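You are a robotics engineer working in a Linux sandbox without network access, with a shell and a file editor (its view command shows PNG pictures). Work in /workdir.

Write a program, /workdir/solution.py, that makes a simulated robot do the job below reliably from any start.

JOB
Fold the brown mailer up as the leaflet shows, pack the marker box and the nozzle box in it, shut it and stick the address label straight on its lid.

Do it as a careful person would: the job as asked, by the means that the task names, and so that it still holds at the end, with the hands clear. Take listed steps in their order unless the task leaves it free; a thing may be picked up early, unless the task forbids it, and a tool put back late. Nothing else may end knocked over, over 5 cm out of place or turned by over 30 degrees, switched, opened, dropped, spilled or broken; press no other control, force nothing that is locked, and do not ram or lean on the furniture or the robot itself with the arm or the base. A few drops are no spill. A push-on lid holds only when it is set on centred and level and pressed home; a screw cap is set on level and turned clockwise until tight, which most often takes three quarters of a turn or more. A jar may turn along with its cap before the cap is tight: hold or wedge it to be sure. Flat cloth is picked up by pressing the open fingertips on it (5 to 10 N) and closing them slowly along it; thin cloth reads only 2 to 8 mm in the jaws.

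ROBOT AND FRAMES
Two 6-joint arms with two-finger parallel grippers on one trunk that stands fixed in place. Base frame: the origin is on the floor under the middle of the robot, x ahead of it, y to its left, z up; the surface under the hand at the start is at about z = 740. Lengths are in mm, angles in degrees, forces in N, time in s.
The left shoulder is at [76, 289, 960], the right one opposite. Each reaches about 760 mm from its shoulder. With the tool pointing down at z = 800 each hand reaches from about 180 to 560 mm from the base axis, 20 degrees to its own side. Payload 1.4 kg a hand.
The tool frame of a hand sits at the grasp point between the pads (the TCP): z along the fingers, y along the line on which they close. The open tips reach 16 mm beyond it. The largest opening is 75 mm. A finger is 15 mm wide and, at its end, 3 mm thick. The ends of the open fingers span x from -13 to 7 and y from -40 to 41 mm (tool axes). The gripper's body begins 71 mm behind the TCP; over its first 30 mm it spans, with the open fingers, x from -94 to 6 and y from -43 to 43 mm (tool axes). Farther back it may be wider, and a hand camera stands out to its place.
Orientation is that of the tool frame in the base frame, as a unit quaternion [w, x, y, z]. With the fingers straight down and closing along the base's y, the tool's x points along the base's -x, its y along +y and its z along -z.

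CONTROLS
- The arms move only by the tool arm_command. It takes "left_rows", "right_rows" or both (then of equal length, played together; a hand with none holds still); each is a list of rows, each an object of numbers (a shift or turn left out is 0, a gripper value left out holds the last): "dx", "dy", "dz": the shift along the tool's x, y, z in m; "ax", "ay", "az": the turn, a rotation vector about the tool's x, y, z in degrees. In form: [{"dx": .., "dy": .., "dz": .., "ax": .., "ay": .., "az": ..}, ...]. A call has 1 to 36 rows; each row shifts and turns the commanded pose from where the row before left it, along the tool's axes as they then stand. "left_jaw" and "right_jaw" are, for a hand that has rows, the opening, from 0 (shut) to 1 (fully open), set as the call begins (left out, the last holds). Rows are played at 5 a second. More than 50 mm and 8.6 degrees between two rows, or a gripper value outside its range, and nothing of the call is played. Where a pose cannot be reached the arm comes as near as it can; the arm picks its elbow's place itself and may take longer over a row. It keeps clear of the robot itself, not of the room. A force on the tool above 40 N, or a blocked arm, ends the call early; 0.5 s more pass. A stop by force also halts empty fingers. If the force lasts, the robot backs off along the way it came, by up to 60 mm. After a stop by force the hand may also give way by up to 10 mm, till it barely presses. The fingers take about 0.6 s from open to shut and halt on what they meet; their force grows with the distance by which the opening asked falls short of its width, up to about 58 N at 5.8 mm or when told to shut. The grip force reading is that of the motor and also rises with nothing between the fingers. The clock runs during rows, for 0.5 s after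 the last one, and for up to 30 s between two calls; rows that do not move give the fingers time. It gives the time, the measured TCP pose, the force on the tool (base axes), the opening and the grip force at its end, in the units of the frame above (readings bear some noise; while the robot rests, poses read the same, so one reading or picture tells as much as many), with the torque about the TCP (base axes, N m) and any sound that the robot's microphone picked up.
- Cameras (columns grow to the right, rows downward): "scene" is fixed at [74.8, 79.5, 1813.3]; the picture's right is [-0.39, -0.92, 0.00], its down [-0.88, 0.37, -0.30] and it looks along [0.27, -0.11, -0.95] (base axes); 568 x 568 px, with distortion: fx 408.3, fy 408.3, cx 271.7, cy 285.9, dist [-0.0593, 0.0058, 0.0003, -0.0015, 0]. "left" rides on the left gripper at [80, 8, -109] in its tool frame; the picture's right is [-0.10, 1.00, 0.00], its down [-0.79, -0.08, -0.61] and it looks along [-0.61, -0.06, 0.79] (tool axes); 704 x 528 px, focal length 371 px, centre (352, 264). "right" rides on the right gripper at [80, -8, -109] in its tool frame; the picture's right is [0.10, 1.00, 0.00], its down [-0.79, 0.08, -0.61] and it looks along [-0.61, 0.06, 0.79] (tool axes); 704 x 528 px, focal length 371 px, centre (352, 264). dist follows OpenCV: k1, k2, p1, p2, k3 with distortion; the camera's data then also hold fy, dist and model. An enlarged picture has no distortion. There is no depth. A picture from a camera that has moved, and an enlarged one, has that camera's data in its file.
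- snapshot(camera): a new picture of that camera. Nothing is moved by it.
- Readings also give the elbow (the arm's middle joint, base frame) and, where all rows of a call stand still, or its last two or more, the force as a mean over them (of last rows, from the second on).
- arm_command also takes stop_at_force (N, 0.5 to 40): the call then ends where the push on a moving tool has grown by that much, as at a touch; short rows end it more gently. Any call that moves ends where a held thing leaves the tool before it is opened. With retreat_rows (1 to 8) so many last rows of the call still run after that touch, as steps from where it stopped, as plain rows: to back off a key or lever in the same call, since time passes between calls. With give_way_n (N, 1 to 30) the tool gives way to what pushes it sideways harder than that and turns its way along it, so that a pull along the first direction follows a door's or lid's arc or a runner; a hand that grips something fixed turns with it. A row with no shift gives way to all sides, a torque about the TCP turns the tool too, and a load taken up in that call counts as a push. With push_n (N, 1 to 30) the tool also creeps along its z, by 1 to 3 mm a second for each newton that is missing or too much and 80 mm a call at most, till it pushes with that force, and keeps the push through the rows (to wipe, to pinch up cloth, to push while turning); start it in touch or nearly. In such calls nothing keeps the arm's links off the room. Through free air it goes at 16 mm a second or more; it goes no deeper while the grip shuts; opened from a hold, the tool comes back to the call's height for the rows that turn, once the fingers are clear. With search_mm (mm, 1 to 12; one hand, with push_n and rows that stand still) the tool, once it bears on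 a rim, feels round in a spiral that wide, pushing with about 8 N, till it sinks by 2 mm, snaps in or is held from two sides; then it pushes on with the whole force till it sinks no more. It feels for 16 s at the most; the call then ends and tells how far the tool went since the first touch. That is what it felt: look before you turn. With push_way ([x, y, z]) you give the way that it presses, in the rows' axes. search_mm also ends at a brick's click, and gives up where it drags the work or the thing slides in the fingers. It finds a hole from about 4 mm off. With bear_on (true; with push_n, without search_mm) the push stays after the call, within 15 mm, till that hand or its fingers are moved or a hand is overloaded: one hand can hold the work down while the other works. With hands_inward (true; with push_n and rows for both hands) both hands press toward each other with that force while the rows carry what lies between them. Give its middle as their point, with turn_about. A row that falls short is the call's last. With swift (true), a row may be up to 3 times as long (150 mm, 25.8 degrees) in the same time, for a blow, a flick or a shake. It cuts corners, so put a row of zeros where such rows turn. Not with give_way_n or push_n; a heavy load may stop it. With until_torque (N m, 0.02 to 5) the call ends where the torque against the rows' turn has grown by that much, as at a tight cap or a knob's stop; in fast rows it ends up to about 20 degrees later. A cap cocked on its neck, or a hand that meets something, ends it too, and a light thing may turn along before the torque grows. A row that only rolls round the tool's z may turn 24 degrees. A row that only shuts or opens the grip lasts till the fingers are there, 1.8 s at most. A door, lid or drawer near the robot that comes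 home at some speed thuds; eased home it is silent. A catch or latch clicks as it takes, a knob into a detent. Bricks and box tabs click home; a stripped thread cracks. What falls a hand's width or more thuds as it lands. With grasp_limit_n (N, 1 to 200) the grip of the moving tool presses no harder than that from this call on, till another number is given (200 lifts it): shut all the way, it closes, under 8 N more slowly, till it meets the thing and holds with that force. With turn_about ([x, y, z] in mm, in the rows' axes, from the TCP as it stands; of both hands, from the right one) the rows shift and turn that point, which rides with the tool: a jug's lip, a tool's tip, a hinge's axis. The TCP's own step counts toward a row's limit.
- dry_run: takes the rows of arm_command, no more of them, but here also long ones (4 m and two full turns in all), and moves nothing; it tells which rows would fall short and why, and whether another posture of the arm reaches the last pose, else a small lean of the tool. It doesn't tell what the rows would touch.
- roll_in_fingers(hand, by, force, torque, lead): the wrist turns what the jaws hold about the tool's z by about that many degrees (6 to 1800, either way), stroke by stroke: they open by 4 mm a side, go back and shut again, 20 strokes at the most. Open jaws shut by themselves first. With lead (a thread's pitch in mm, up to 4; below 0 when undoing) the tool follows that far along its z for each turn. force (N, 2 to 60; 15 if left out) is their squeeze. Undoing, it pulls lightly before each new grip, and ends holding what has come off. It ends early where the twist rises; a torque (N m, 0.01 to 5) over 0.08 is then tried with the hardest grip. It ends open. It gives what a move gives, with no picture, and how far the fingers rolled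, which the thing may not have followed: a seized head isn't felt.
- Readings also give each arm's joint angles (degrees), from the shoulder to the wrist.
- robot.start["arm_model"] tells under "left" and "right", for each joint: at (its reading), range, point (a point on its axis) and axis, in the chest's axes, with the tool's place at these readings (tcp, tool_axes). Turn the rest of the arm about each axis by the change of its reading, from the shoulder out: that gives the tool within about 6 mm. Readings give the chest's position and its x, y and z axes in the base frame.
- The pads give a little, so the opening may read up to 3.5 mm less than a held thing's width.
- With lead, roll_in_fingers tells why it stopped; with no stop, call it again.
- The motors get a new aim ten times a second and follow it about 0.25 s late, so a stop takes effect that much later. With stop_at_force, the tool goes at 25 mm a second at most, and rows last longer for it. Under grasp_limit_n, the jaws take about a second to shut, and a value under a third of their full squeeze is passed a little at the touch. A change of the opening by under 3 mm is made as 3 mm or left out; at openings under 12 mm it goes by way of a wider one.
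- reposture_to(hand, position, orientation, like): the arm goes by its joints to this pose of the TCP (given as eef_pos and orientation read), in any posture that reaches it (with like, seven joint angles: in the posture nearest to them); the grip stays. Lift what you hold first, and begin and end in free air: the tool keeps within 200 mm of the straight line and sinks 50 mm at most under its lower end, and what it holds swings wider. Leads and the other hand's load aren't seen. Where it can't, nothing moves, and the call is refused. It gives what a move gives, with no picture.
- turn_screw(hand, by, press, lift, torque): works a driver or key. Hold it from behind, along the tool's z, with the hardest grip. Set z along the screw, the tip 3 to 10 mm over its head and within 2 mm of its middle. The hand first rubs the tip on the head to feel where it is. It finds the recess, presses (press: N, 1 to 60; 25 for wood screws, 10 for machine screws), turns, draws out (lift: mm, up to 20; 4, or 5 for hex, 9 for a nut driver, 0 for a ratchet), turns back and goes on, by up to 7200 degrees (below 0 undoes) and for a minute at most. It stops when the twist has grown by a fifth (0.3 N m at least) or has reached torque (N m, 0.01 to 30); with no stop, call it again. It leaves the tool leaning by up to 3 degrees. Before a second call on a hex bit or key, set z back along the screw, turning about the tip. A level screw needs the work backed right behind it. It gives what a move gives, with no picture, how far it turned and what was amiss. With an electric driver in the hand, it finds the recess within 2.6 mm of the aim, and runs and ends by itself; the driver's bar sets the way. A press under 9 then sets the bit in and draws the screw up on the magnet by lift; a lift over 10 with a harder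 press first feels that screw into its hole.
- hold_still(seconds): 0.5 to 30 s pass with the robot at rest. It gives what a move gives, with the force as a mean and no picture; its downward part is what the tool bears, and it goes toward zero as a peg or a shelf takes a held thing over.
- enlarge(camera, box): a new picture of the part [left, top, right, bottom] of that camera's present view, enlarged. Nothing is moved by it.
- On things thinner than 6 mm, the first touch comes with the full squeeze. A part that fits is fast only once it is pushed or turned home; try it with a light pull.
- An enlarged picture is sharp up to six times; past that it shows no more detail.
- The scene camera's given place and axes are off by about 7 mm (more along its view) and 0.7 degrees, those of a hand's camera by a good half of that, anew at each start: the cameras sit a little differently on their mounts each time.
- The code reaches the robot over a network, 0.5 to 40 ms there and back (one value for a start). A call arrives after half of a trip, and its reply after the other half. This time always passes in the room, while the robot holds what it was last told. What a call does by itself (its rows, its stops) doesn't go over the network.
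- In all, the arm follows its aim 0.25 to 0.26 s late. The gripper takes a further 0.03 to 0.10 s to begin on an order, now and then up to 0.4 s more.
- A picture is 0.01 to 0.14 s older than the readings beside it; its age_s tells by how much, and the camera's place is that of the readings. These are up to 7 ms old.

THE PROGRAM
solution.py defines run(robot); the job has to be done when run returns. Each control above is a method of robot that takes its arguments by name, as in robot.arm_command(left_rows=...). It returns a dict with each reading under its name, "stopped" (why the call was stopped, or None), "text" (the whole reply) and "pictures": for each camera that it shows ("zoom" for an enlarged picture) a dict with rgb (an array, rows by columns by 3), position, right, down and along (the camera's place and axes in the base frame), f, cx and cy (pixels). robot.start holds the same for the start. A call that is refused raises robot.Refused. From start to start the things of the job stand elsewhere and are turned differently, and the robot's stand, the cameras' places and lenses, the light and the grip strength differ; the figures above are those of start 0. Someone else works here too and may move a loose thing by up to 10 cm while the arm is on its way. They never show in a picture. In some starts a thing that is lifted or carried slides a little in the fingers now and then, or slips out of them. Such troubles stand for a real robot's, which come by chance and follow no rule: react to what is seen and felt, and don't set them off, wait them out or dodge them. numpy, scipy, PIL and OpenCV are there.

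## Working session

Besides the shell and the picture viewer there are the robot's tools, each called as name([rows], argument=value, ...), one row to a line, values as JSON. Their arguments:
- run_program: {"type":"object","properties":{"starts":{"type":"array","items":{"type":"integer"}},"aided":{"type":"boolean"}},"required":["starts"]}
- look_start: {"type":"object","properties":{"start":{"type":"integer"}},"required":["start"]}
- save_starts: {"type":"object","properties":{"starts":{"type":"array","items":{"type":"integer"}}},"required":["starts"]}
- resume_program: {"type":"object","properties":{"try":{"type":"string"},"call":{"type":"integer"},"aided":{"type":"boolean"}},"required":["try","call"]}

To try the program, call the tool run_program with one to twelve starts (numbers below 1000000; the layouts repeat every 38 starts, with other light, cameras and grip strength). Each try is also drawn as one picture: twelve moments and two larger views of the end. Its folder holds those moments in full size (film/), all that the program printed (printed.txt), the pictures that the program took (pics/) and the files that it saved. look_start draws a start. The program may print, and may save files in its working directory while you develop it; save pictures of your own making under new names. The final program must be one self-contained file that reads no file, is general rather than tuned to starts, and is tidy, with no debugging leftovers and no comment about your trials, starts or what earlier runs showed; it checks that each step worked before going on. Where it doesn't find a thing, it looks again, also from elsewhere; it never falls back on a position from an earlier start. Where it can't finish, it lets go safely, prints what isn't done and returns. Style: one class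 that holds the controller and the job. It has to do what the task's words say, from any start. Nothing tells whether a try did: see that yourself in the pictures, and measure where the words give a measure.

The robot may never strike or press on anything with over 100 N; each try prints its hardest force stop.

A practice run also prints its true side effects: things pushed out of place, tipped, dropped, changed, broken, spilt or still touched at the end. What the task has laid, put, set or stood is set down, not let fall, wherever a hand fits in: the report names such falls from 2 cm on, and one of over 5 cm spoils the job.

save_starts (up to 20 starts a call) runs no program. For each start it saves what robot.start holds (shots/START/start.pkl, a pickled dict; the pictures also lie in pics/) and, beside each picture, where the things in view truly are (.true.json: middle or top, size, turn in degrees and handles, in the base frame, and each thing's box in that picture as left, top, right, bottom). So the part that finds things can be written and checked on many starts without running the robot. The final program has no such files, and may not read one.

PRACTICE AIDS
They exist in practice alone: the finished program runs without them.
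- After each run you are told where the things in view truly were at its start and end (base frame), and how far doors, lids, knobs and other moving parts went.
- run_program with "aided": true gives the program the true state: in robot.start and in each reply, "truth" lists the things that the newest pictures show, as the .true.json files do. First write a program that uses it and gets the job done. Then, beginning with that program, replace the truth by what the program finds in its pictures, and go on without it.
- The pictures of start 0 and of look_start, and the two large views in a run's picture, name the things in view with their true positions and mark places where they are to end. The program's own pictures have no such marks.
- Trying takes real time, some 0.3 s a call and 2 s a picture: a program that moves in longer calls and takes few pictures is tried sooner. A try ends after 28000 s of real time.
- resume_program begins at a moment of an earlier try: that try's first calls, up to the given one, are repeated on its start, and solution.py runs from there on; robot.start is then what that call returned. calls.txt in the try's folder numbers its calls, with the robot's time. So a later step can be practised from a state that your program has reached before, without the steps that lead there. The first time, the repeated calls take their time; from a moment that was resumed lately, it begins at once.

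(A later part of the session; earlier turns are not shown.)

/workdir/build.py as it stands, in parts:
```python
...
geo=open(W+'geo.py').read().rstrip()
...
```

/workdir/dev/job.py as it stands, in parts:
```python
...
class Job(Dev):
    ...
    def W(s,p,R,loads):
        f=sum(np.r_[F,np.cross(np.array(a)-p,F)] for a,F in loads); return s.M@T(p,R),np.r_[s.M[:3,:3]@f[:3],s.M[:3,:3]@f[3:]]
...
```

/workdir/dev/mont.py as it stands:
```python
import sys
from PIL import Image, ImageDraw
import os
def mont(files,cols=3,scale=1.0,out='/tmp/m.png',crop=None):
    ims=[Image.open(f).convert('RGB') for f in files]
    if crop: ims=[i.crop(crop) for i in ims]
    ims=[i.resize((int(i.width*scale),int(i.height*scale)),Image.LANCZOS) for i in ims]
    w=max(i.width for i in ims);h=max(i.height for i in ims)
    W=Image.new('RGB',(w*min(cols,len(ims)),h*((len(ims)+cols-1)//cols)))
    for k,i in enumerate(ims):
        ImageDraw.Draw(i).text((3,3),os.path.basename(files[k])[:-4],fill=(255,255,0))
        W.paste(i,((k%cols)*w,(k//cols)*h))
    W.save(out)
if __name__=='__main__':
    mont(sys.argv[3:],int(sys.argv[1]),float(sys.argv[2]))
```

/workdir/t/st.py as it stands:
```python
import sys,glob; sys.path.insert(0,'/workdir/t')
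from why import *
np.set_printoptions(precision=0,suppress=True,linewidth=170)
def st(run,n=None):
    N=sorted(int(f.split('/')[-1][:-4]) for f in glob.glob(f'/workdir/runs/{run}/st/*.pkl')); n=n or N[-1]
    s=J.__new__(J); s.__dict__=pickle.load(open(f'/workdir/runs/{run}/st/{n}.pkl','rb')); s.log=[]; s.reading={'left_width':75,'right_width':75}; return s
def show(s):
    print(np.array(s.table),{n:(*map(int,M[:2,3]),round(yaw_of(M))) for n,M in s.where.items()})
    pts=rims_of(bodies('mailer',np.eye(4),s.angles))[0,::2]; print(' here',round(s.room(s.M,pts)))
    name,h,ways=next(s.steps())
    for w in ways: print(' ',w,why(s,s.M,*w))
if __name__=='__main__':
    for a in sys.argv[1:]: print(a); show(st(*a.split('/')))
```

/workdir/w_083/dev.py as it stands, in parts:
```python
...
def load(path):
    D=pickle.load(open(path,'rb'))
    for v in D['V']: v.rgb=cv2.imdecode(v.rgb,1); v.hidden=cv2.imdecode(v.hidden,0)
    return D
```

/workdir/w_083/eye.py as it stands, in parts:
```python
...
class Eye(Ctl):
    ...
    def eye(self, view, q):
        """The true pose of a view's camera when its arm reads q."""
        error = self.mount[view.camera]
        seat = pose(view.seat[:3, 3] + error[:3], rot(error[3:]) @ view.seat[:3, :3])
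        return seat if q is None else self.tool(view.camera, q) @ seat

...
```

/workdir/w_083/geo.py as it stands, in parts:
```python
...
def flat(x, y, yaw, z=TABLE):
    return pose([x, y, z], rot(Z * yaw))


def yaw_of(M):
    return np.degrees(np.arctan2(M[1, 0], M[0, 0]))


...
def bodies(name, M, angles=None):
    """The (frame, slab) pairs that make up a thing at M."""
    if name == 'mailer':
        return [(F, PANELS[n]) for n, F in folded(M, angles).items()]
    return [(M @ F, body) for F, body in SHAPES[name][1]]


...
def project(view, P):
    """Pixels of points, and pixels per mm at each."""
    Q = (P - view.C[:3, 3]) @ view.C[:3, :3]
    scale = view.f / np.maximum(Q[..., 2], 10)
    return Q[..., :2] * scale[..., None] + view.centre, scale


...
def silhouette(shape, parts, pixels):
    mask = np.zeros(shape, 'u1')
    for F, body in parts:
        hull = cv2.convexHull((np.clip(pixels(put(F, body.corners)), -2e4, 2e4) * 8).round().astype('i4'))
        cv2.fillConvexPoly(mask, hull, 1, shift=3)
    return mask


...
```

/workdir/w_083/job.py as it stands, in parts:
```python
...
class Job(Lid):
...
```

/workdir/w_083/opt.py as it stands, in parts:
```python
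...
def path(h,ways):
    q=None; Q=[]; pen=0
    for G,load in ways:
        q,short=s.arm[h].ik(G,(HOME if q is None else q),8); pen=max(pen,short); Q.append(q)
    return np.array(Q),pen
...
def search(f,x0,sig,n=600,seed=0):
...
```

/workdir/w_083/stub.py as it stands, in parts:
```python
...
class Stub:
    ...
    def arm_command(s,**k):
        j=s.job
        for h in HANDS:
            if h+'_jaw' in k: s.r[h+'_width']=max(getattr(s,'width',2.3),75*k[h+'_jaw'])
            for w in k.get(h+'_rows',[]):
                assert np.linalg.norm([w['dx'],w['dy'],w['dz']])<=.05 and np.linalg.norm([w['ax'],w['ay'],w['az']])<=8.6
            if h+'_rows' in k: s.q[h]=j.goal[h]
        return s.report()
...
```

```bash
cd /workdir; awk '/^== 391/,/^== 457/' runs/083_start125/log.txt | grep -vE "heave|swing" | cut -c1-150 | tail -22; echo; awk '/^== 477/,/^== 541/' runs/083_start125/log.txt | grep -vE "heave" | cut -c1-150 | tail -20; sed -n '422,433p' runs/083_start125/calls.txt | cut -c1-200; grep -h ">> 265" runs/083_start117/log.txt; grep -c "left the tool" runs/08[13]_start*/log.txt | tr '\n' ' '
```

```text
  grip 401 r 0 -> 2.2 
     404 bear 965 r at [89.3 31.8 62.9] lag [0.9 2.6 2.5] w 2.2 lead 1.0 
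     409 bear 965 r at [92.7 36.5 30.6] lag [-2.5 -2.1 -3.2] w 2.2 lead 1.4 
     410 bear 965 r at [93.2 27.3 19.8] lag [-3.   7.1  7.6] w 2.2 lead 7.0 
     416 roll 1229 l at [-70.9   9.2  50.5] lag [-1.7  0.8 -0.9] w 49.9 lead 2.7 
     417 roll 1234 l at [-78.9   9.3  49.3] lag [-5.6  2.7  0.7] w 25.4 lead 1.8 
     419 roll 1236 l at [-78.9  24.9  29.6] lag [-7.6  1.1 -3.6] w 25.2 lead 1.6 
     420 latch 1245 l at [-83.7  29.5  27.4] lag [-6.3 -1.5 -8.4] w 13.7 lead 2.0 
  >> 422 stopped in row 3 (left hand): the held thing left the tool; the commanded pose is now the measured one
     424 latch 1247 l at [-90.2  26.3  10.6] lag [0.2 1.7 3.4] w 9.6 lead 10.0 
     425 latch 1245 l at [-86.9  32.1  20.3] lag [-3.1 -4.1 -1.3] w 14.6 lead 1.0 
  >> 427 heard: click, click
     427 latch 1247 l at [-91.2  26.4   9.4] lag [1.2 1.6 4.6] w 9.6 lead 10.0 
     430 lock 1268 l at [-87.   30.7  22.6] lag [-3.  -2.7 -0.6] w 15.6 lead 1.0 
     431 lift 596 l at [-88.8  -4.4  71.2] lag [-1.2  1.4  2.2] w 15.6 lead 1.3 
     432 bear 965 r at [90.1 30.9 24.4] lag [0.1 3.5 3. ] w 2.2 lead 1.0 
     434 lift 596 r at [90.3 -2.  74.5] lag [0.3 4.2 3.6] w 16.1 lead 1.4 
  look 442 step s moved 15 M(395,7,-92) err (251,83,6.2) tilt 2 0.01/3 0.07/24 0.11/31 0.13/58 lwt 88/80 low -1/89 liw 88/99 bw 97/? row 96/? rwt 36/?
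  look 447 step sl moved 9 M(394,15,-92) err (243,81,6.4) tilt 2 0.01/4 0.06/32 0.05/17 0.06/22 rwt 32/0 row 96/1 riw 0/0 bw 96/88 low 7/? lwt 91/? li
discover 453 m [354. 266.] -99 
  look 456 step slr moved 5 M(353,262,-99) err (6,3,-0.4) tilt 2 0.77/252 0.85/275 lwt 87/80 low 91/89 liw 88/99 bw 87/? row 1/? rwt -1/? riw -1/? 1.2
== 457 lock the second side wall t=825 real=2012 cpu=130

     482 side_wall 1166 l at [-91.4  24.5  19.4] lag [1.4 3.5 2.6] w 34.3 lead 0.7 
  grip 484 l 0 -> 8.6 
     486 bear 965 l at [-91.8  26.   57.1] lag [1.8 2.  2.9] w 8.6 lead 0.9 
     491 bear 965 l at [-91.2  26.5  21.4] lag [1.2 1.5 0.6] w 8.6 lead 0.9 
     492 bear 965 l at [-91.6  24.8  19. ] lag [1.6 3.2 3. ] w 8.6 lead 6.2 
     498 roll 1229 r at [72.8  4.9 44.9] lag [-0.2  5.1  4.7] w 49.9 lead 2.8 
     499 roll 1234 r at [83.5  5.1 43.5] lag [1.  6.9 6.5] w 25.4 lead 1.4 
     501 roll 1236 r at [82.2 22.7 25.7] lag [4.2 3.3 0.3] w 25.2 lead 1.2 
     502 latch 1245 r at [83.9 26.6 25.4] lag [ 6.1  1.4 -6.4] w 18.0 lead 1.8 
  >> 503 heard: click, click | stopped in row 3 (right hand): the held thing left the tool; the commanded pose is now the measured one
     506 latch 1247 r at [90.8 19.6  6. ] lag [-0.8  8.4  8. ] w 10.1 lead 9.5 
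     509 lock 1268 r at [88.9 29.2 22.8] lag [ 1.1 -1.2 -0.9] w 16.1 lead 0.8 
     510 lift 596 r at [90.9 -2.5 71.6] lag [-0.9 -0.4  1.7] w 16.1 lead 1.1 
     511 bear 965 l at [-90.3  28.6  22.2] lag [ 0.3 -0.6 -0.2] w 8.6 lead 0.9 
     513 lift 596 l at [-90.1  -4.4  71.9] lag [0.1 1.4 1.5] w 22.6 lead 0.9 
  look 521 step s moved 176 M(392,187,-78) err (20,9,6.6) tilt 65 0.02/7 0.02/6 0.37/92 0.39/94 lwt 87/79 rwt 87/90 bw 86/? row 89/? riw 88/? 1.0s
  look 528 step slr moved 5 M(391,192,-77) err (16,9,7.0) tilt 65 0.29/104 0.31/113 0.25/97 0.31/113 row 86/89 riw 88/89 rwt 87/90 bw 86/89 liw 88/100
discover 534 m [412. 199.] 131 
  look 540 step slr moved 22 M(419,201,124) err (9,38,29.2) tilt 65 0.26/93 0.27/92 0.16/53 0.18/64 rwt 88/90 lwt 87/79 bw 92/? row 78/? riw 88/? 2.4s
== 541 pack the marker box t=960 real=2279 cpu=144
422 761.6 s arm_command
423 762.5 s arm_command
424 765.9 s arm_command
425 768.8 s arm_command
426 770.3 s arm_command
427 773.9 s arm_command
428 775.5 s arm_command
429 779.0 s hold_still
430 781.8 s arm_command
431 783.3 s arm_command
432 784.8 s arm_command
433 786.2 s arm_command
  >> 265 right hand out of reach, approached as far as the arm can: row 1 (row 1: the arm would meet the other arm; short by 5.0 mm and 1.0 degrees)
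runs/081_start100/log.txt:0 runs/081_start101/log.txt:0 runs/081_start107/log.txt:1 runs/081_start108/log.txt:0 runs/081_start112/log.txt:3 runs/081_start77/log.txt:2 runs/081_start78/log.txt:1 runs/081_start82/log.txt:3 runs/081_start86/log.txt:2 runs/081_start89/log.txt:5 runs/081_start93/log.txt:2 runs/081_start97/log.txt:0 runs/083_start117/log.txt:0 runs/083_start119/log.txt:0 runs/083_start121/log.txt:0 runs/083_start122/log.txt:1 runs/083_start123/log.txt:5 runs/083_start125/log.txt:2 runs/083_start126/log.txt:0 runs/083_start128/log.txt:0 runs/083_start129/log.txt:3 runs/083_start130/log.txt:3 runs/083_start132/log.txt:1 runs/083_start146/log.txt:0 
```

View /workdir/runs/083_start125/film.png

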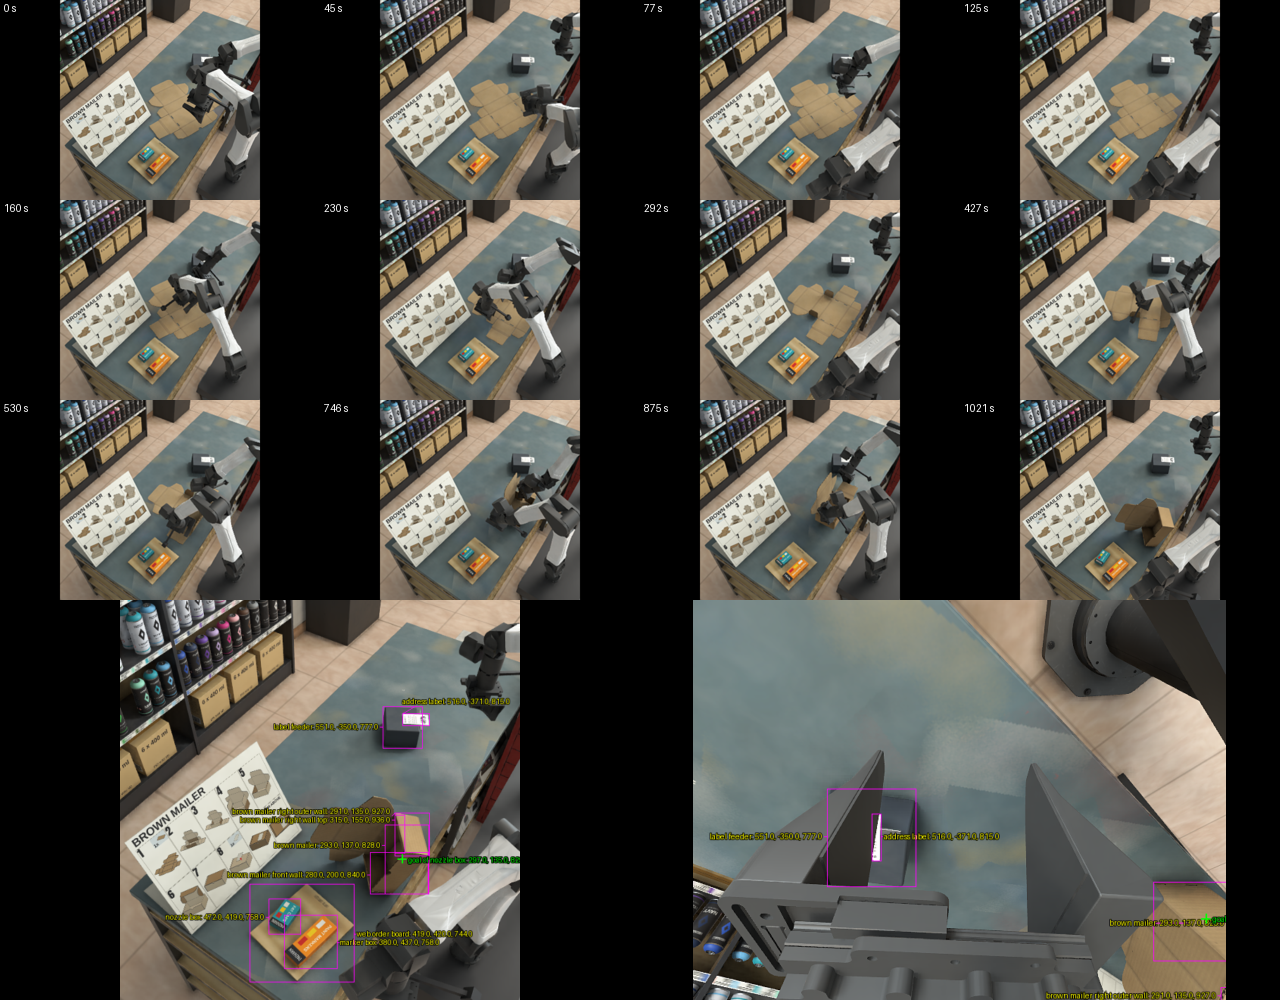

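```bash
cd /workdir; grep -B4 -A3 ">> 225" runs/083_start146/log.txt | cut -c1-190; grep -B5 -A1 ">> 265" runs/083_start117/log.txt | cut -c1-150; cat > solution.py <<'E'
import numpy as np
def run(robot):
    def go(rows):
        r=robot.arm_command(left_rows=rows); print(np.round(r['left_eef_pos'],1),r['stopped'],[l for l in r['text'].split('\n') if 'reach' in l or 'command' in l]); return r
    print(robot.start['left_eef_pos'],robot.start['right_eef_pos'])
    go([{'dy':0.}])
    for k in range(14):
        r=go([{'dy':-.015}])
        if 'out of reach' in r['text']: break
    go([{'dy':-.005}]*3); go([{'dy':0.}]*2)
    go([{'dy':.005}]*3)
    go([{'dy':.015}]*(k+1))
E
```

```text
  way prise left 10 28 16s
  look 221 take slr moved 1 M(378,-180,-105) err (0,1,-0.7) 0.98/413  0.2s
     222 take 975 r at [92.  85.2 25.6] lag [-1.8  0.8  1.8] w 27.6 lead 0.5 
  grip 224 r 0 -> 2.4 
  >> 225 left hand out of reach, approached as far as the arm can: row 1 (row 1: the arm would meet the robot's body; short by 9.0 mm and 1.0 degrees)
  PRINT Trouble while trying to prise up the front wall: the left arm was stopped: out of reach.
     226 lift 596 l at [ -27.4 -105.3  110.1] lag [2.3 0.5 6.4] w 74.6 lead 1.6 
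     227 bear 965 r at [87.7 89.6 28.2] lag [ 2.5 -3.6 -0.8] w 2.4 lead 1.0 
     260 hold 961 l at [-28.4  -0.4  -3.7] lag [0.4 5.4 7.7] w 36.1 lead 6.2 
     261 prise 1057 r at [ 29.9 -76.1  38.4] lag [-0.8  0.6 -0.4] w 75.0 lead 3.1 
     262 prise 1057 r at [ 30.1 -69.3  45.8] lag [-1.   0.3 -0.7] w 75.0 lead 3.1 
     263 prise 1057 r at [ 29.8 -61.1  50.9] lag [-0.7  0.3  0. ] w 75.0 lead 3.0 
     264 prise 1057 r at [ 30.2 -51.   55.9] lag [-1.1 -0.4 -0.7] w 75.0 lead 2.8 
  >> 265 right hand out of reach, approached as far as the arm can: row 1 (row 1: the arm would meet the other arm; short by 5.0 mm and 1.0 degrees)
  PRINT Trouble while trying to prise up the front wall: the right arm was stopped: out of reach.
```

run_program(starts=[0], aided=true)

```text
start 0: the program ran to its end; ended at 13 s after 14 calls; force stops 0; side effects: none; picture: runs/084_start0/film.png
truly, at the start (base frame, mm): brown mailer middle [382.0, -150.0, 741.0], turned -122.0 degrees; marker box middle [382.0, 368.0, 758.0], turned -46.0 degrees; brown mailer inside top [386.0, -152.0, 743.0], turned -122.0 degrees; nozzle box middle [440.0, 308.0, 758.0], turned -46.0 degrees; address label middle [463.0, -479.0, 815.0], turned -68.0 degrees; brown mailer right outer wall middle [316.0, -257.0, 741.0], turned to -0.0 degrees (shut 90.0, open 0.0); brown mailer front wall middle [307.0, -103.0, 741.0], turned to 0.0 degrees (shut 90.0, open 0.0); brown mailer left front ear middle [368.0, -6.0, 741.0], turned to -0.0 degrees (shut 90.0, open 0.0); brown mailer right front ear middle [247.0, -202.0, 741.0], turned to -0.0 degrees (shut 90.0, open 0.0); brown mailer back wall middle [458.0, -196.0, 741.0], turned to -0.0 degrees (shut 90.0, open 0.0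); brown mailer right wall top middle [298.0, -288.0, 741.0], turned to 0.0 degrees (shut 90.0, open 0.0); brown mailer right back ear middle [397.0, -294.0, 741.0], turned to 0.0 degrees (shut 90.0, open 0.0); brown mailer right inner wall middle [279.0, -318.0, 741.0], turned to 0.0 degrees (shut 90.0, open 0.0); brown mailer left outer wall middle [448.0, -42.0, 741.0], turned to -0.0 degrees (shut 90.0, open 0.0); brown mailer left wall top middle [467.0, -12.0, 741.0], turned to 0.0 degrees (shut 90.0, open 0.0); brown mailer left inner wall middle [485.0, 18.0, 741.0], turned to 0.0 degrees (shut 90.0, open 0.0)
truly, at the end (base frame, mm): brown mailer middle [382.0, -150.0, 741.0], turned -122.0 degrees; marker box middle [382.0, 368.0, 758.0], turned -46.0 degrees; brown mailer inside top [386.0, -152.0, 743.0], turned -122.0 degrees; nozzle box middle [440.0, 308.0, 758.0], turned -46.0 degrees; address label middle [463.0, -479.0, 815.0], turned -68.0 degrees; brown mailer right outer wall middle [316.0, -257.0, 741.0], turned to -0.0 degrees (shut 90.0, open 0.0); brown mailer front wall middle [307.0, -103.0, 741.0], turned to 0.0 degrees (shut 90.0, open 0.0); brown mailer right front ear middle [247.0, -202.0, 741.0], turned to -0.0 degrees (shut 90.0, open 0.0); brown mailer left front ear middle [368.0, -6.0, 741.0], turned to -0.0 degrees (shut 90.0, open 0.0); brown mailer back wall middle [458.0, -196.0, 741.0], turned to -0.0 degrees (shut 90.0, open 0.0); brown mailer right wall top middle [298.0, -288.0, 741.0], turned to 0.0 degrees (shut 90.0, open 0.0); brown mailer right back ear middle [397.0, -294.0, 741.0], turned to 0.0 degrees (shut 90.0, open 0.0); brown mailer right inner wall middle [279.0, -318.0, 741.0], turned to 0.0 degrees (shut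 90.0, open 0.0); brown mailer left outer wall middle [448.0, -42.0, 741.0], turned to -0.0 degrees (shut 90.0, open 0.0); brown mailer left inner wall middle [485.0, 18.0, 741.0], turned to 0.0 degrees (shut 90.0, open 0.0); brown mailer left wall top middle [467.0, -12.0, 741.0], turned to 0.0 degrees (shut 90.0, open 0.0)
truly, parts that move: brown mailer right outer wall turns from 90 (shut) to 0 (open) degrees: -0 at the start, -0 to -0 on the way, -0 at the end; brown mailer front wall turns from 90 (shut) to 0 (open) degrees: 0 at the start, 0 to 0 on the way, 0 at the end; brown mailer left front ear turns from 90 (shut) to 0 (open) degrees: -0 at the start, -0 to -0 on the way, -0 at the end; brown mailer right front ear turns from 90 (shut) to 0 (open) degrees: -0 at the start, -0 to -0 on the way, -0 at the end; brown mailer back wall turns from 90 (shut) to 0 (open) degrees: -0 at the start, -0 to -0 on the way, -0 at the end; brown mailer right wall top turns from 90 (shut) to 0 (open) degrees: 0 at the start, 0 to 0 on the way, 0 at the end; brown mailer right back ear turns from 90 (shut) to 0 (open) degrees: 0 at the start, 0 to 0 on the way, 0 at the end; brown mailer right inner wall turns from 90 (shut) to 0 (open) degrees: 0 at the start, 0 to 0 on the way, 0 at the end
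[321.9, 84.6, 957.5] [346.6, -184.2, 956.7]
[321.9  84.6 957.5] None []
[321.9  71.7 958.7] None []
[321.6  56.8 959.1] None []
[321.9  41.4 959.3] None []
[321.3  26.7 959.4] None []
[320.9  11.8 959.3] None []
[321.8  -3.  960.5] None []
[321.5 -18.6 960.7] None []
[321.5 -34.  960.6] None []
[322.1 -41.1 960.7] None ['left hand out of reach, approached as far as the arm can: row 1 (row 1: joint 4 at its end (1 is at the shoulder); short by 8.0 mm and 0.0 degrees)']
[320.6 -44.2 960.7] None ['left hand out of reach, approached as far as the arm can: row 2 (row 2: joint 4 at its end (1 is at the shoulder); short by 6.0 mm and 0.0 degrees)']
[320.5 -44.3 960.7] None []
[318.2 -33.7 953.2] None []
[320.6 102.1 952.7] None []
```

```bash
cd /workdir; export OPENBLAS_NUM_THREADS=1; timeout 100 python t/st.py 083_start126/350 083_start126/383 083_start126/402 083_start128/168 083_start146/197 083_start146/216 083_start117/232 2>&1 | cut -c1-200; grep -h "out of reach" runs/0[678]*/log.txt | grep ">>" | sed -e 's/.*arm can: //' | cut -c1-150 | sort | uniq | awk 'length>95' | head -8; awk '/^== 350/,/^== 383/' runs/083_start126/log.txt | cut -c1-130
```

```text
083_start126/350
[265. 862.] {'mailer': (395, -2, -90), 'leaflet': (633, 480, -119), 'label': (508, -434, -98), 'marker box': (514, 389, -22), 'nozzle box': (482, 313, -23), 'board': (500, 351, -22), 'feeder': (508, -
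 here 54
  ('front_wall', 'right') (44, [])
  ('front_wall', 'left') (44, [])
083_start126/383
[265. 862.] {'mailer': (404, -4, -85), 'leaflet': (633, 480, -119), 'label': (508, -434, -98), 'marker box': (514, 389, -22), 'nozzle box': (482, 313, -23), 'board': (500, 351, -22), 'feeder': (508, -
 here 58
  ('back_wall', 'right') (-99, ['-99 the right hand cannot reach [495. -86. 818.] 210'])
  ('back_wall', 'left') (-7, ['-7.0 goal arm swing:215 l 30 30', '-7.0 goal arm swing:220 l 30 30', '-4.0 goal arm swing:215 l 30 30'])
083_start126/402
[265. 862.] {'mailer': (457, -2, -76), 'leaflet': (633, 480, -119), 'label': (508, -434, -98), 'marker box': (514, 389, -22), 'nozzle box': (482, 313, -23), 'board': (500, 351, -22), 'feeder': (508, -
 here 48
  ('back_wall', 'right') (-99, ['-99 the right hand cannot reach [559. -70. 818.] 210'])
  ('back_wall', 'left') (-99, ['-99 the left hand cannot reach [515. 107. 818.] 210'])
083_start128/168
[223. 820.] {'mailer': (422, -134, -90), 'leaflet': (565, 273, -90), 'label': (494, -452, -75), 'marker box': (404, 241, -14), 'nozzle box': (422, 325, -13), 'board': (431, 280, -14), 'feeder': (494, 
 here 34
  ('prise', 'right', 10, 44) (-99, ['-99 the left hand cannot reach [499. -40. 821.] 45'])
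  ('prise', 'left', 10, 44) (-11, ['-3.0 cmd platform prise:119 l', '0.0 goal arm prise:132 l 27 2', '1.0 goal platform prise:119 l'])
  ('prise', 'right', 28, 44) (-10, ['-2.0 cmd platform prise:119 r', '0.0 goal arm prise:132 r 19 0', '1.0 goal platform prise:119 r'])
  ('prise', 'left', 28, 44) (-11, ['-3.0 cmd platform prise:119 l', '0.0 goal arm prise:132 l 27 2', '1.0 goal platform prise:119 l'])
  ('prise', 'right', 10, 28) (-99, ['-99 the left hand cannot reach [499. -40. 821.] 45'])
  ('prise', 'left', 10, 28) (-6, ['-1.0 goal arm prise:129 l 27 2', '-1.0 goal arm prise:129 l 27 2', '-1.0 goal arm prise:132 l 27 2'])
  ('prise', 'right', 28, 28) (-6, ['-1.0 goal arm prise:129 r 19 0', '-1.0 goal arm prise:129 r 19 0', '-1.0 goal arm prise:132 r 19 0'])
  ('prise', 'left', 28, 28) (-6, ['-1.0 goal arm prise:129 l 27 2', '-1.0 goal arm prise:129 l 27 2', '-1.0 goal arm prise:132 l 27 2'])
083_start146/197
[ 169. 1018.] {'mailer': (376, -178, -105), 'leaflet': (490, 154, -88), 'label': (389, -442, -107), 'marker box': (311, 197, 180), 'nozzle box': (308, 281, 179), 'board': (307, 237, 180), 'feeder': (3
 here 1
  ('prise', 'right', 10, 44) (-99, ['-99 the left hand cannot reach [ 474. -108.  821.] 45', '-18.0 cmd platform prise:117 r', '-16.0 goal platform prise:117 r'])
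  ('prise', 'left', 10, 44) (-131, ['-33.0 cmd platform prise:119 l', '-25.0 goal platform prise:119 l', '-23.0 goal platform prise:121 l'])
  ('prise', 'right', 28, 44) (-99, ['-99 the left hand cannot reach [ 483. -113.  791.] 125', '-31.0 cmd platform prise:121 r', '-30.0 cmd platform prise:119 r'])
  ('prise', 'left', 28, 44) (-131, ['-33.0 cmd platform prise:119 l', '-25.0 goal platform prise:119 l', '-23.0 goal platform prise:121 l'])
  ('prise', 'right', 10, 28) (-99, ['-99 the left hand cannot reach [ 474. -108.  821.] 45', '1.0 cmd platform prise:117 r', '2.0 goal platform prise:117 r'])
  ('prise', 'left', 10, 28) (-17, ['-4.0 cmd platform prise:119 l', '-2.0 cmd platform prise:117 l', '-1.0 goal platform prise:117 l'])
  ('prise', 'right', 28, 28) (-99, ['-99 the left hand cannot reach [ 483. -113.  791.] 125', '-2.0 cmd platform prise:119 r', '1.0 cmd platform prise:117 r'])
  ('prise', 'left', 28, 28) (-17, ['-4.0 cmd platform prise:119 l', '-2.0 cmd platform prise:117 l', '-1.0 goal platform prise:117 l'])
083_start146/216
[ 169. 1018.] {'mailer': (377, -180, -105), 'leaflet': (490, 154, -88), 'label': (389, -442, -107), 'marker box': (311, 197, 180), 'nozzle box': (308, 281, 179), 'board': (307, 237, 180), 'feeder': (3
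 here -2
  ('prise', 'right', 10, 44) (-99, ['-99 the left hand cannot reach [ 476. -111.  821.] 45', '-16.0 cmd platform prise:117 r', '-15.0 goal platform prise:117 r'])
  ('prise', 'left', 10, 44) (-122, ['-31.0 cmd platform prise:119 l', '-24.0 goal platform prise:119 l', '-21.0 goal platform prise:121 l'])
  ('prise', 'right', 28, 44) (-99, ['-99 the left hand cannot reach [ 485. -116.  817.] 120', '-30.0 cmd platform prise:119 r', '-27.0 goal platform prise:119 r'])
  ('prise', 'left', 28, 44) (-122, ['-31.0 cmd platform prise:119 l', '-24.0 goal platform prise:119 l', '-21.0 goal platform prise:121 l'])
  ('prise', 'right', 10, 28) (-99, ['-99 the left hand cannot reach [ 476. -111.  821.] 45', '2.0 cmd platform prise:117 r', '4.0 goal platform prise:117 r'])
  ('prise', 'left', 10, 28) (-9, ['-2.0 cmd platform prise:119 l', '-1.0 goal arm prise:129 l 27 2', '-1.0 goal arm prise:129 l 27 2'])
  ('prise', 'right', 28, 28) (-99, ['-99 the left hand cannot reach [ 485. -116.  817.] 120', '0.0 cmd platform prise:119 r', '2.0 cmd platform prise:117 r'])
  ('prise', 'left', 28, 28) (-9, ['-2.0 cmd platform prise:119 l', '-1.0 goal arm prise:129 l 27 2', '-1.0 goal arm prise:129 l 27 2'])
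083_start117/232
[217. 811.] {'mailer': (432, -61, -110), 'leaflet': (585, 499, -89), 'label': (438, -283, -114), 'marker box': (444, 417, -40), 'nozzle box': (394, 354, -40), 'board': (406, 393, -40), 'feeder': (438,
 here 10
  ('prise', 'right', 10, 44) (-99, ['-99 the left hand cannot reach [537.   2. 821.] 45'])
  ('prise', 'left', 10, 44) (-11, ['-11.0 label hold:31 r', '-9.0 label hold:29 r', '3.0 label hold:33 r'])
  ('prise', 'right', 28, 44) (0, ['0.0 goal arm prise:132 r 19 0', '1.0 goal arm prise:129 r 19 0', '2.0 goal arm prise:129 r 19 0'])
  ('prise', 'left', 28, 44) (-11, ['-11.0 label hold:31 r', '-9.0 label hold:29 r', '3.0 label hold:33 r'])
  ('prise', 'right', 10, 28) (-99, ['-99 the left hand cannot reach [537.   2. 821.] 45'])
  ('prise', 'left', 10, 28) (-11, ['-11.0 label hold:31 r', '-9.0 label hold:29 r', '3.0 label hold:33 r'])
  ('prise', 'right', 28, 28) (-6, ['-1.0 goal arm prise:129 r 19 0', '-1.0 goal arm prise:129 r 19 0', '-1.0 goal arm prise:132 r 19 0'])
  ('prise', 'left', 28, 28) (-11, ['-11.0 label hold:31 r', '-9.0 label hold:29 r', '3.0 label hold:33 r'])
row 22 (row 22: the arm can't take that pose from this posture; short by 12.0 mm and 1.0 degrees)
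== 350 raise the front wall t=579 real=1507 cpu=115
  way front_wall right 0s
  look 355 hold slr moved 2 M(395,0,-90) err (-2,1,-0.5) 0.99/418 fw 70/81 0.2s
     356 hold 959 l at [-18.   34.3  11.1] lag [3.  0.7 0.9] w 16.1 lead 1.1 
     359 hold 961 l at [-19.7  29.7  -1.7] lag [4.7 5.3 5.7] w 16.1 lead 7.2 
  look 362 fold slr moved 0 M(395,0,-90) err (-2,1,-0.6) 0.93/322 fw 70/81 0.2s
     363 fold 1077 r at [ 69.9 -91.2  47.2] lag [-1.9  1.3  1.5] w 0.0 lead 0.7 
     366 fold 1079 r at [ 67.6 -77.8  49.2] lag [ 0.4 -0.1 -0.5] w 0.0 lead 0.8 
     367 fold 1082 r at [ 62.7 -56.3  65.5] lag [  5.3 -19.9 -16. ] w 0.0 lead 2.8 
     368 fold 1082 r at [ 65.3 -60.5  56.2] lag [ 2.7 -3.  -3.3] w 0.0 lead 0.8 
     369 fold 1082 r at [ 66.9 -57.4  50. ] lag [1.1 7.2 3. ] w 0.0 lead 1.8 
     370 fold 1082 r at [ 67.1 -55.6  40.3] lag [ 0.9 18.2  9.5] w 0.0 lead 3.4 
     371 fold 1082 r at [ 71.9 -46.1  29.9] lag [-3.9 20.2 13.5] w 0.0 lead 4.4 
     372 fold 1082 r at [ 76.7 -42.7  16.4] lag [-8.7 26.4 18. ] w 0.0 lead 4.1 
     374 fold 1086 r at [ 66.7 -85.1  89.3] lag [ 1.3 -0.8 -0.6] w 0.0 lead 1.0 
     375 lift 596 l at [-42.8  41.9  55.3] lag [2.4 2.3 2.2] w 16.1 lead 1.9 
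  look 382 step slr moved 21 M(404,-4,-84) err (-0,-0,-0.7) 0.83/263 0.82/258  fw 84/? 0.5s
== 383 raise the back wall t=631 real=1623 cpu=117
```

```bash
cd /workdir; ls runs/083_start121/pics | grep png | tr '\n' ' '; python dev/mont.py 4 0.5 $(ls runs/083_start121/pics/*.png | tail -n 9 | head -8); cat runs/083_start121/log.txt | head -3
```

```text
000_left.png 000_right.png 000_scene.png 004_zoom.png 005_left.png 006_right.png 009_left.png 013_right.png 017_left.png 021_right.png 025_left.png 029_right.png discover 23 m [ 415. -136.] -102 
Traceback (most recent call last):
  File "solution.py", line 1830, in main
```

View /tmp/m.png

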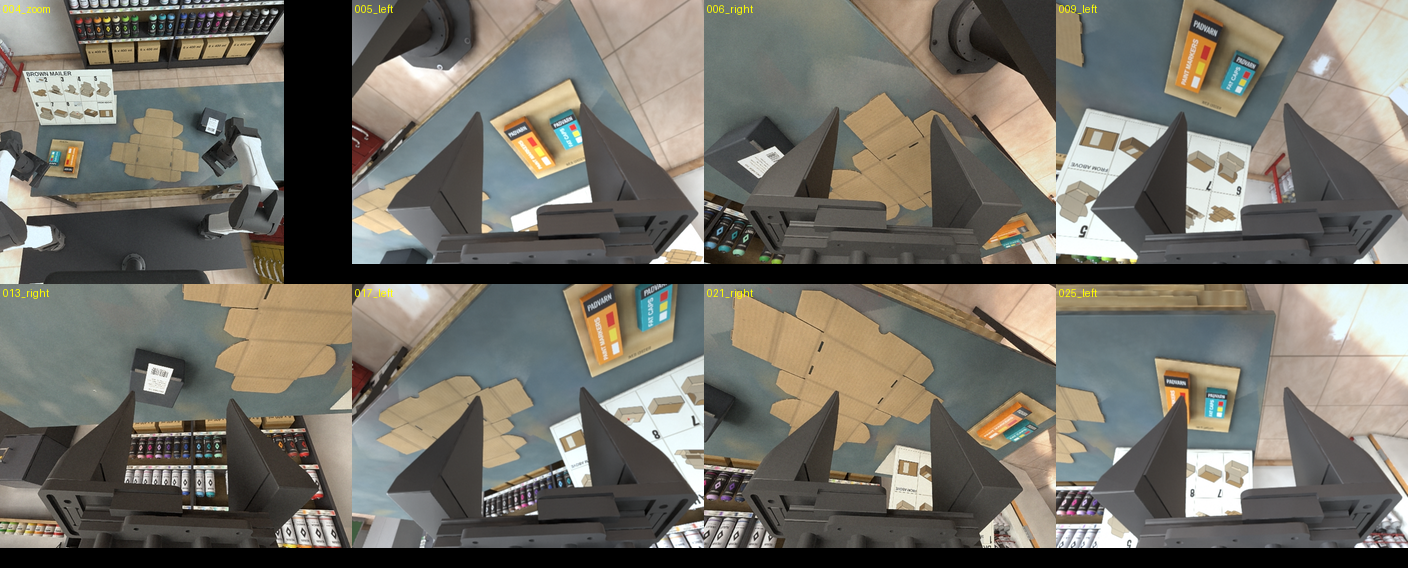

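```bash
cd /workdir; cat > t/leaf.py <<'E'
import sys,glob,json,os; sys.path.insert(0,'/workdir/w')
from stub import *
from job import *
import dev,geo,eye
from dev import load
np.set_printoptions(precision=3,suppress=True)
def true(run):
    for f in sorted(glob.glob(f'{run}/pics/*.true.json'))[:60]:
        for t in json.load(open(f))['things']:
            if 'leaflet' in t['name']: return t
s=Job(Stub(0)); rows=[]
for run in sorted(glob.glob('/workdir/runs/08[13]_start*')+glob.glob('/workdir/runs/076_start*')):
    F=sorted(glob.glob(run+'/ov/*.pkl'),key=lambda f:int(os.path.basename(f)[:-4]))[:2]
    D=load(F[0]); v=D['V'][0]; W=D['where'].get('leaflet'); W2=load(F[-1])['where'].get('leaflet')
    r,g,b=cv2.GaussianBlur(v.rgb.astype('f4'),(0,0),.8).transpose(2,0,1); light=r+g+b+40
    M=W2 if W2 is not None else flat(610,330,-90)
    m=(silhouette(r.shape,bodies('leaflet',M)[:1],lambda P:project(v,P)[0])>0)&(v.hidden==0)&(light>np.percentile(light,80))
    t=true(run)
    f=lambda W: None if W is None else (*map(int,W[:2,3]),round(yaw_of(W)))
    print(run[14:],len(D['V']),'red %.3f yel %.3f min %d'%(np.median(((r-g)/light)[m]),np.median(((g-b)/light)[m]),np.median(np.minimum(np.minimum(r,g),b)[m])),'score %.2f'%s.search(D['V'],'leaflet',np.array((620,0)),np.array((240,620)),np.arange(-120,-59,6),None,6,False)[1],f(W),f(W2),t and (t['centre'],t['yaw']))
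E
OPENBLAS_NUM_THREADS=1 timeout 250 python t/leaf.py
```

```text
076_start38 3 red 0.013 yel 0.030 min 190 score 0.52 (614, 283, -89) (601, 280, -89) None
076_start39 3 red 0.012 yel 0.031 min 205 score 0.42 (745, 412, -90) (753, 418, -90) None
076_start40 3 red 0.004 yel 0.021 min 222 score 0.62 (600, 201, -86) (583, 179, -88) None
076_start42 3 red 0.003 yel 0.020 min 198 score 0.61 (490, 488, -121) (527, 324, -81) None
076_start44 3 red 0.026 yel 0.046 min 195 score 0.65 (647, 219, -92) (639, 218, -93) None
076_start48 3 red -0.000 yel 0.027 min 186 score 0.46 (603, 451, -92) (593, 383, -91) None
076_start57 3 red 0.003 yel 0.019 min 222 score 0.58 (596, 486, -125) (649, 429, -89) None
076_start62 3 red 0.004 yel 0.013 min 235 score 0.62 (680, 381, -88) (672, 400, -86) None
076_start63 3 red 0.002 yel 0.040 min 191 score 0.40 (759, 313, -89) (767, 295, -92) None
076_start73 3 red 0.001 yel 0.031 min 224 score 0.57 (611, 316, -90) (588, 327, -89) None
081_start100 3 red 0.000 yel 0.022 min 234 score 0.71 (697, 354, -88) (678, 391, -86) None
081_start101 3 red 0.001 yel 0.012 min 239 score 0.48 (743, 336, -89) (762, 198, -92) None
081_start107 3 red 0.019 yel 0.036 min 186 score 0.53 (509, 281, -93) (527, 271, -94) None
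081_start108 3 red 0.004 yel 0.022 min 194 score 0.60 (523, 139, -89) (486, 157, -88) None
081_start112 3 red 0.012 yel 0.021 min 208 score 0.57 (630, 344, -85) (642, 333, -85) None
081_start77 3 red 0.026 yel 0.031 min 187 score 0.41 (756, 409, -90) (755, 502, -90) None
081_start78 3 red 0.005 yel 0.018 min 220 score 0.66 (588, 193, -86) (582, 179, -88) None
081_start82 3 red 0.001 yel 0.031 min 227 score 0.42 (578, 224, -112) (640, 216, -93) None
081_start86 3 red 0.009 yel 0.029 min 190 score 0.53 (593, 377, -93) (582, 378, -92) None
081_start89 3 red 0.004 yel 0.023 min 208 score 0.57 (532, 434, -88) (550, 413, -90) None
081_start93 3 red 0.015 yel 0.032 min 192 score 0.62 (681, 386, -95) (688, 367, -96) None
081_start97 3 red 0.013 yel 0.033 min 174 score 0.45 (650, 242, -91) (650, 242, -91) None
083_start117 3 red 0.019 yel 0.026 min 197 score 0.52 (580, 409, -90) (585, 499, -89) None
083_start119 3 red 0.010 yel 0.030 min 205 score 0.64 (554, 309, -90) (546, 323, -89) None
083_start121 9 red -0.012 yel 0.012 min 210 score 0.20 None None None
083_start122 3 red 0.030 yel 0.054 min 141 score 0.51 (589, 230, -87) (577, 231, -87) None
083_start123 3 red 0.016 yel 0.024 min 216 score 0.58 (638, 246, -86) (629, 271, -84) None
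083_start125 3 red 0.002 yel 0.019 min 219 score 0.54 (624, 359, -96) (620, 364, -97) None
083_start126 3 red 0.001 yel 0.017 min 237 score 0.50 (650, 492, -128) (633, 480, -119) None
083_start128 3 red 0.011 yel 0.032 min 178 score 0.55 (552, 268, -90) (565, 273, -90) None
083_start129 3 red 0.007 yel 0.044 min 192 score 0.60 (569, 268, -88) (572, 276, -89) None
083_start130 3 red 0.011 yel 0.023 min 206 score 0.48 (535, 329, -88) (554, 318, -90) None
083_start132 3 red 0.003 yel 0.015 min 227 score 0.61 (551, 380, -93) (515, 428, -92) None
083_start146 4 red 0.002 yel 0.013 min 242 score 0.57 (504, 149, -89) (490, 154, -88) None
```

```bash
cd /workdir; cat > t/leaf2.py <<'E'
import sys,glob,json,os; sys.path.insert(0,'/workdir/w')
from stub import *
from job import *
import dev,geo,eye
from dev import load
T={3:(617,416),8:(601,232),14:(574,278),15:(588,274),16:(564,328),18:(550,420),0:(615,281),1:(755,412),2:(595,190),4:(540,324),6:(650,218),10:(597,380),19:(655,429),24:(690,390),25:(765,300),35:(605,320),31:(530,275),32:(505,150),36:(645,338),13:(550,420),17:(690,375),21:(655,242),5:(560,315),7:(610,330),9:(640,255),11:(628,361),12:(650,400)}
old=geo.likeness
def make(k):
    def like(rgb,name,scale=0):
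        r,g,b=cv2.GaussianBlur(rgb.astype('f4'),(0,0),.8).transpose(2,0,1)
        light,pale=r+g+b+40,np.minimum(np.minimum(r,g),b)-90; red,yellow=(r-g)/light,(g-b)/light
        base=np.clip(pale/50,0,1)*np.clip(np.minimum(2.2-red/.022,1.2+red/.012+np.clip(pale-60,0,60)/30),0,1)
        if k==0: return base
        # print nearby
        rough=np.abs(light-cv2.GaussianBlur(light,(0,0),2))/light
        return base*np.clip(cv2.GaussianBlur(rough,(0,0),6*len(rgb)/528)/.02,0,1)
    return like
s=Job(Stub(0)); E=[]
runs=sorted(glob.glob('/workdir/runs/08[13]_start*')+glob.glob('/workdir/runs/076_start*'))[int(sys.argv[1])::2]
for run in runs:
    F=sorted(glob.glob(run+'/ov/*.pkl'),key=lambda f:int(os.path.basename(f)[:-4]))[:2]
    V=load(F[-1])['V']; t=T[int(run.split('start')[1])%38]; o=[]
    for k,W in((0,V),(0,V[:1]),(1,V),(1,V[:1])):
        eye.likeness=make(k)
        M,sc=s.search(W,'leaflet',np.array((620,0)),np.array((240,620)),np.arange(-108,-71,6),None,6,False)
        o.append('%4d %4d %4d %.2f |'%(*(M[:2,3]-t),yaw_of(M),sc))
    print(run[14:].ljust(13),*o,flush=True)
E
export OPENBLAS_NUM_THREADS=1; (timeout 200 python t/leaf2.py 0 > /tmp/a.txt &  timeout 200 python t/leaf2.py 1 > /tmp/b.txt; wait); cat /tmp/a.txt /tmp/b.txt
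```

```text
076_start38    -25    7  -84 0.55 |  -25    7  -84 0.59 |  -25    7  -84 0.56 |  -25   13  -84 0.59 |
076_start40    -23   -4  -84 0.57 |  -29    2  -84 0.62 |  -29   38  -90 0.56 |  -29    2  -84 0.62 |
076_start44    -24   46  -96 0.57 |  -18    4  -90 0.57 |  -24   46  -96 0.54 |  -18    4  -90 0.54 |
076_start57    -29   57 -108 0.52 |  -47  -27 -108 0.52 |  -29   57 -108 0.54 |  -47  -27 -108 0.51 |
076_start63     -1  -66  -96 0.41 |   53    0  -72 0.43 |   11   54  -96 0.38 |   17   54  -90 0.45 |
081_start100   -28   78  -96 0.64 |  -34   78  -96 0.63 |  -34   84  -96 0.61 |  -34   78  -96 0.62 |
081_start107   -36   31  -90 0.53 |  -48   55  -96 0.59 |  -36   31  -90 0.56 |  -48   55  -96 0.59 |
081_start112    -7   10  -84 0.58 |   -7   58  -84 0.61 |   -7   10  -84 0.58 |   -7   58  -84 0.61 |
081_start78    -23  -10  -84 0.67 |  -23  -10  -84 0.65 |  -23  -10  -84 0.66 |  -23   -4  -84 0.65 |
081_start86    -13   22  -90 0.54 |  -25   34  -90 0.58 |  -19   52  -96 0.54 |  -19   52  -90 0.59 |
081_start93    -10   57  -96 0.52 |  -10   21  -96 0.60 |  -10   57  -96 0.51 |  -10   21  -96 0.60 |
083_start117   -45  166  -84 0.44 |  -51   82  -84 0.54 |  -51   94  -96 0.38 |  -51   82  -84 0.54 |
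083_start121    28  -78  -90 0.49 |   22  -48  -96 0.52 |   22  -36  -96 0.46 |   22  -48  -96 0.53 |
083_start123   -14   45  -84 0.64 |   -8   21  -84 0.61 |  -14   45  -84 0.60 |   -8   21  -84 0.59 |
083_start126   -30   56 -108 0.48 |   -6  116 -108 0.39 |  -30   38 -108 0.49 |  -30   32 -108 0.37 |
083_start129   -28   14  -84 0.53 |  -34   50  -84 0.58 |  -28   14  -84 0.53 |  -34   50  -84 0.58 |
083_start132   -38   90 -102 0.72 |  -38   78  -96 0.55 |  -44   84 -102 0.62 |  -44   84 -102 0.51 |
076_start39      9   86  -96 0.40 |   75   68  -90 0.42 |    9   92  -96 0.41 |   75   68  -90 0.43 |
076_start42    -10    6  -78 0.60 |  -28   72  -84 0.53 |  -22   60  -84 0.61 |  -28   72  -84 0.51 |
076_start48    -25   34  -96 0.45 |  -31   28  -96 0.51 |  -19   40  -96 0.45 |  -25   28  -96 0.51 |
076_start62    -22   60  -84 0.60 |  -16   66  -84 0.64 |  -22   60  -84 0.56 |  -16   66  -84 0.64 |
076_start73    -33   16  -84 0.52 |  -33   70  -84 0.59 |  -33   16  -84 0.50 |  -33   70  -84 0.59 |
081_start101   -25  -90 -108 0.43 |   41    0  -72 0.51 |  -25  -90 -108 0.38 |   41    0  -72 0.51 |
081_start108   -23    0  -84 0.64 |  -47   42  -90 0.58 |  -23    0  -84 0.53 |  -35   36  -90 0.59 |
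081_start77      3   80  -90 0.39 |   75   38  -90 0.46 |    3   32  -90 0.40 |   75   38  -90 0.45 |
081_start82    -18   -2  -90 0.43 |  -12  -32  -90 0.39 |  -30   22 -102 0.45 |  -30   -8  -96 0.42 |
081_start89    -20   72  -96 0.45 |  -14   48  -84 0.59 |  -32   48  -90 0.44 |  -14   48  -84 0.59 |
081_start97    -11   10  -96 0.50 |  -35   40  -72 0.39 |  -11   22  -96 0.48 |  -35   40  -72 0.37 |
083_start119   -24   15  -84 0.61 |  -36   57 -102 0.53 |  -24   15  -84 0.57 |  -36   57 -102 0.50 |
083_start122   -35   38  -90 0.59 |  -65   26 -102 0.51 |  -47   38  -90 0.57 |  -65   26 -102 0.49 |
083_start125   -14   29  -96 0.54 |   -8   71 -102 0.57 |  -14   29  -96 0.55 |   -8   11  -96 0.57 |
083_start128   -26   10  -84 0.56 |  -26   10  -84 0.55 |  -26   10  -84 0.55 |  -26   10  -84 0.56 |
083_start130   -28    8  -84 0.55 |  -52   56  -90 0.59 |  -28    8  -84 0.55 |  -52   56  -90 0.59 |
083_start146   -17    0  -84 0.45 |   25   -6  -78 0.20 |  313  342  -90 0.37 |   25    0  -72 0.19 |
```

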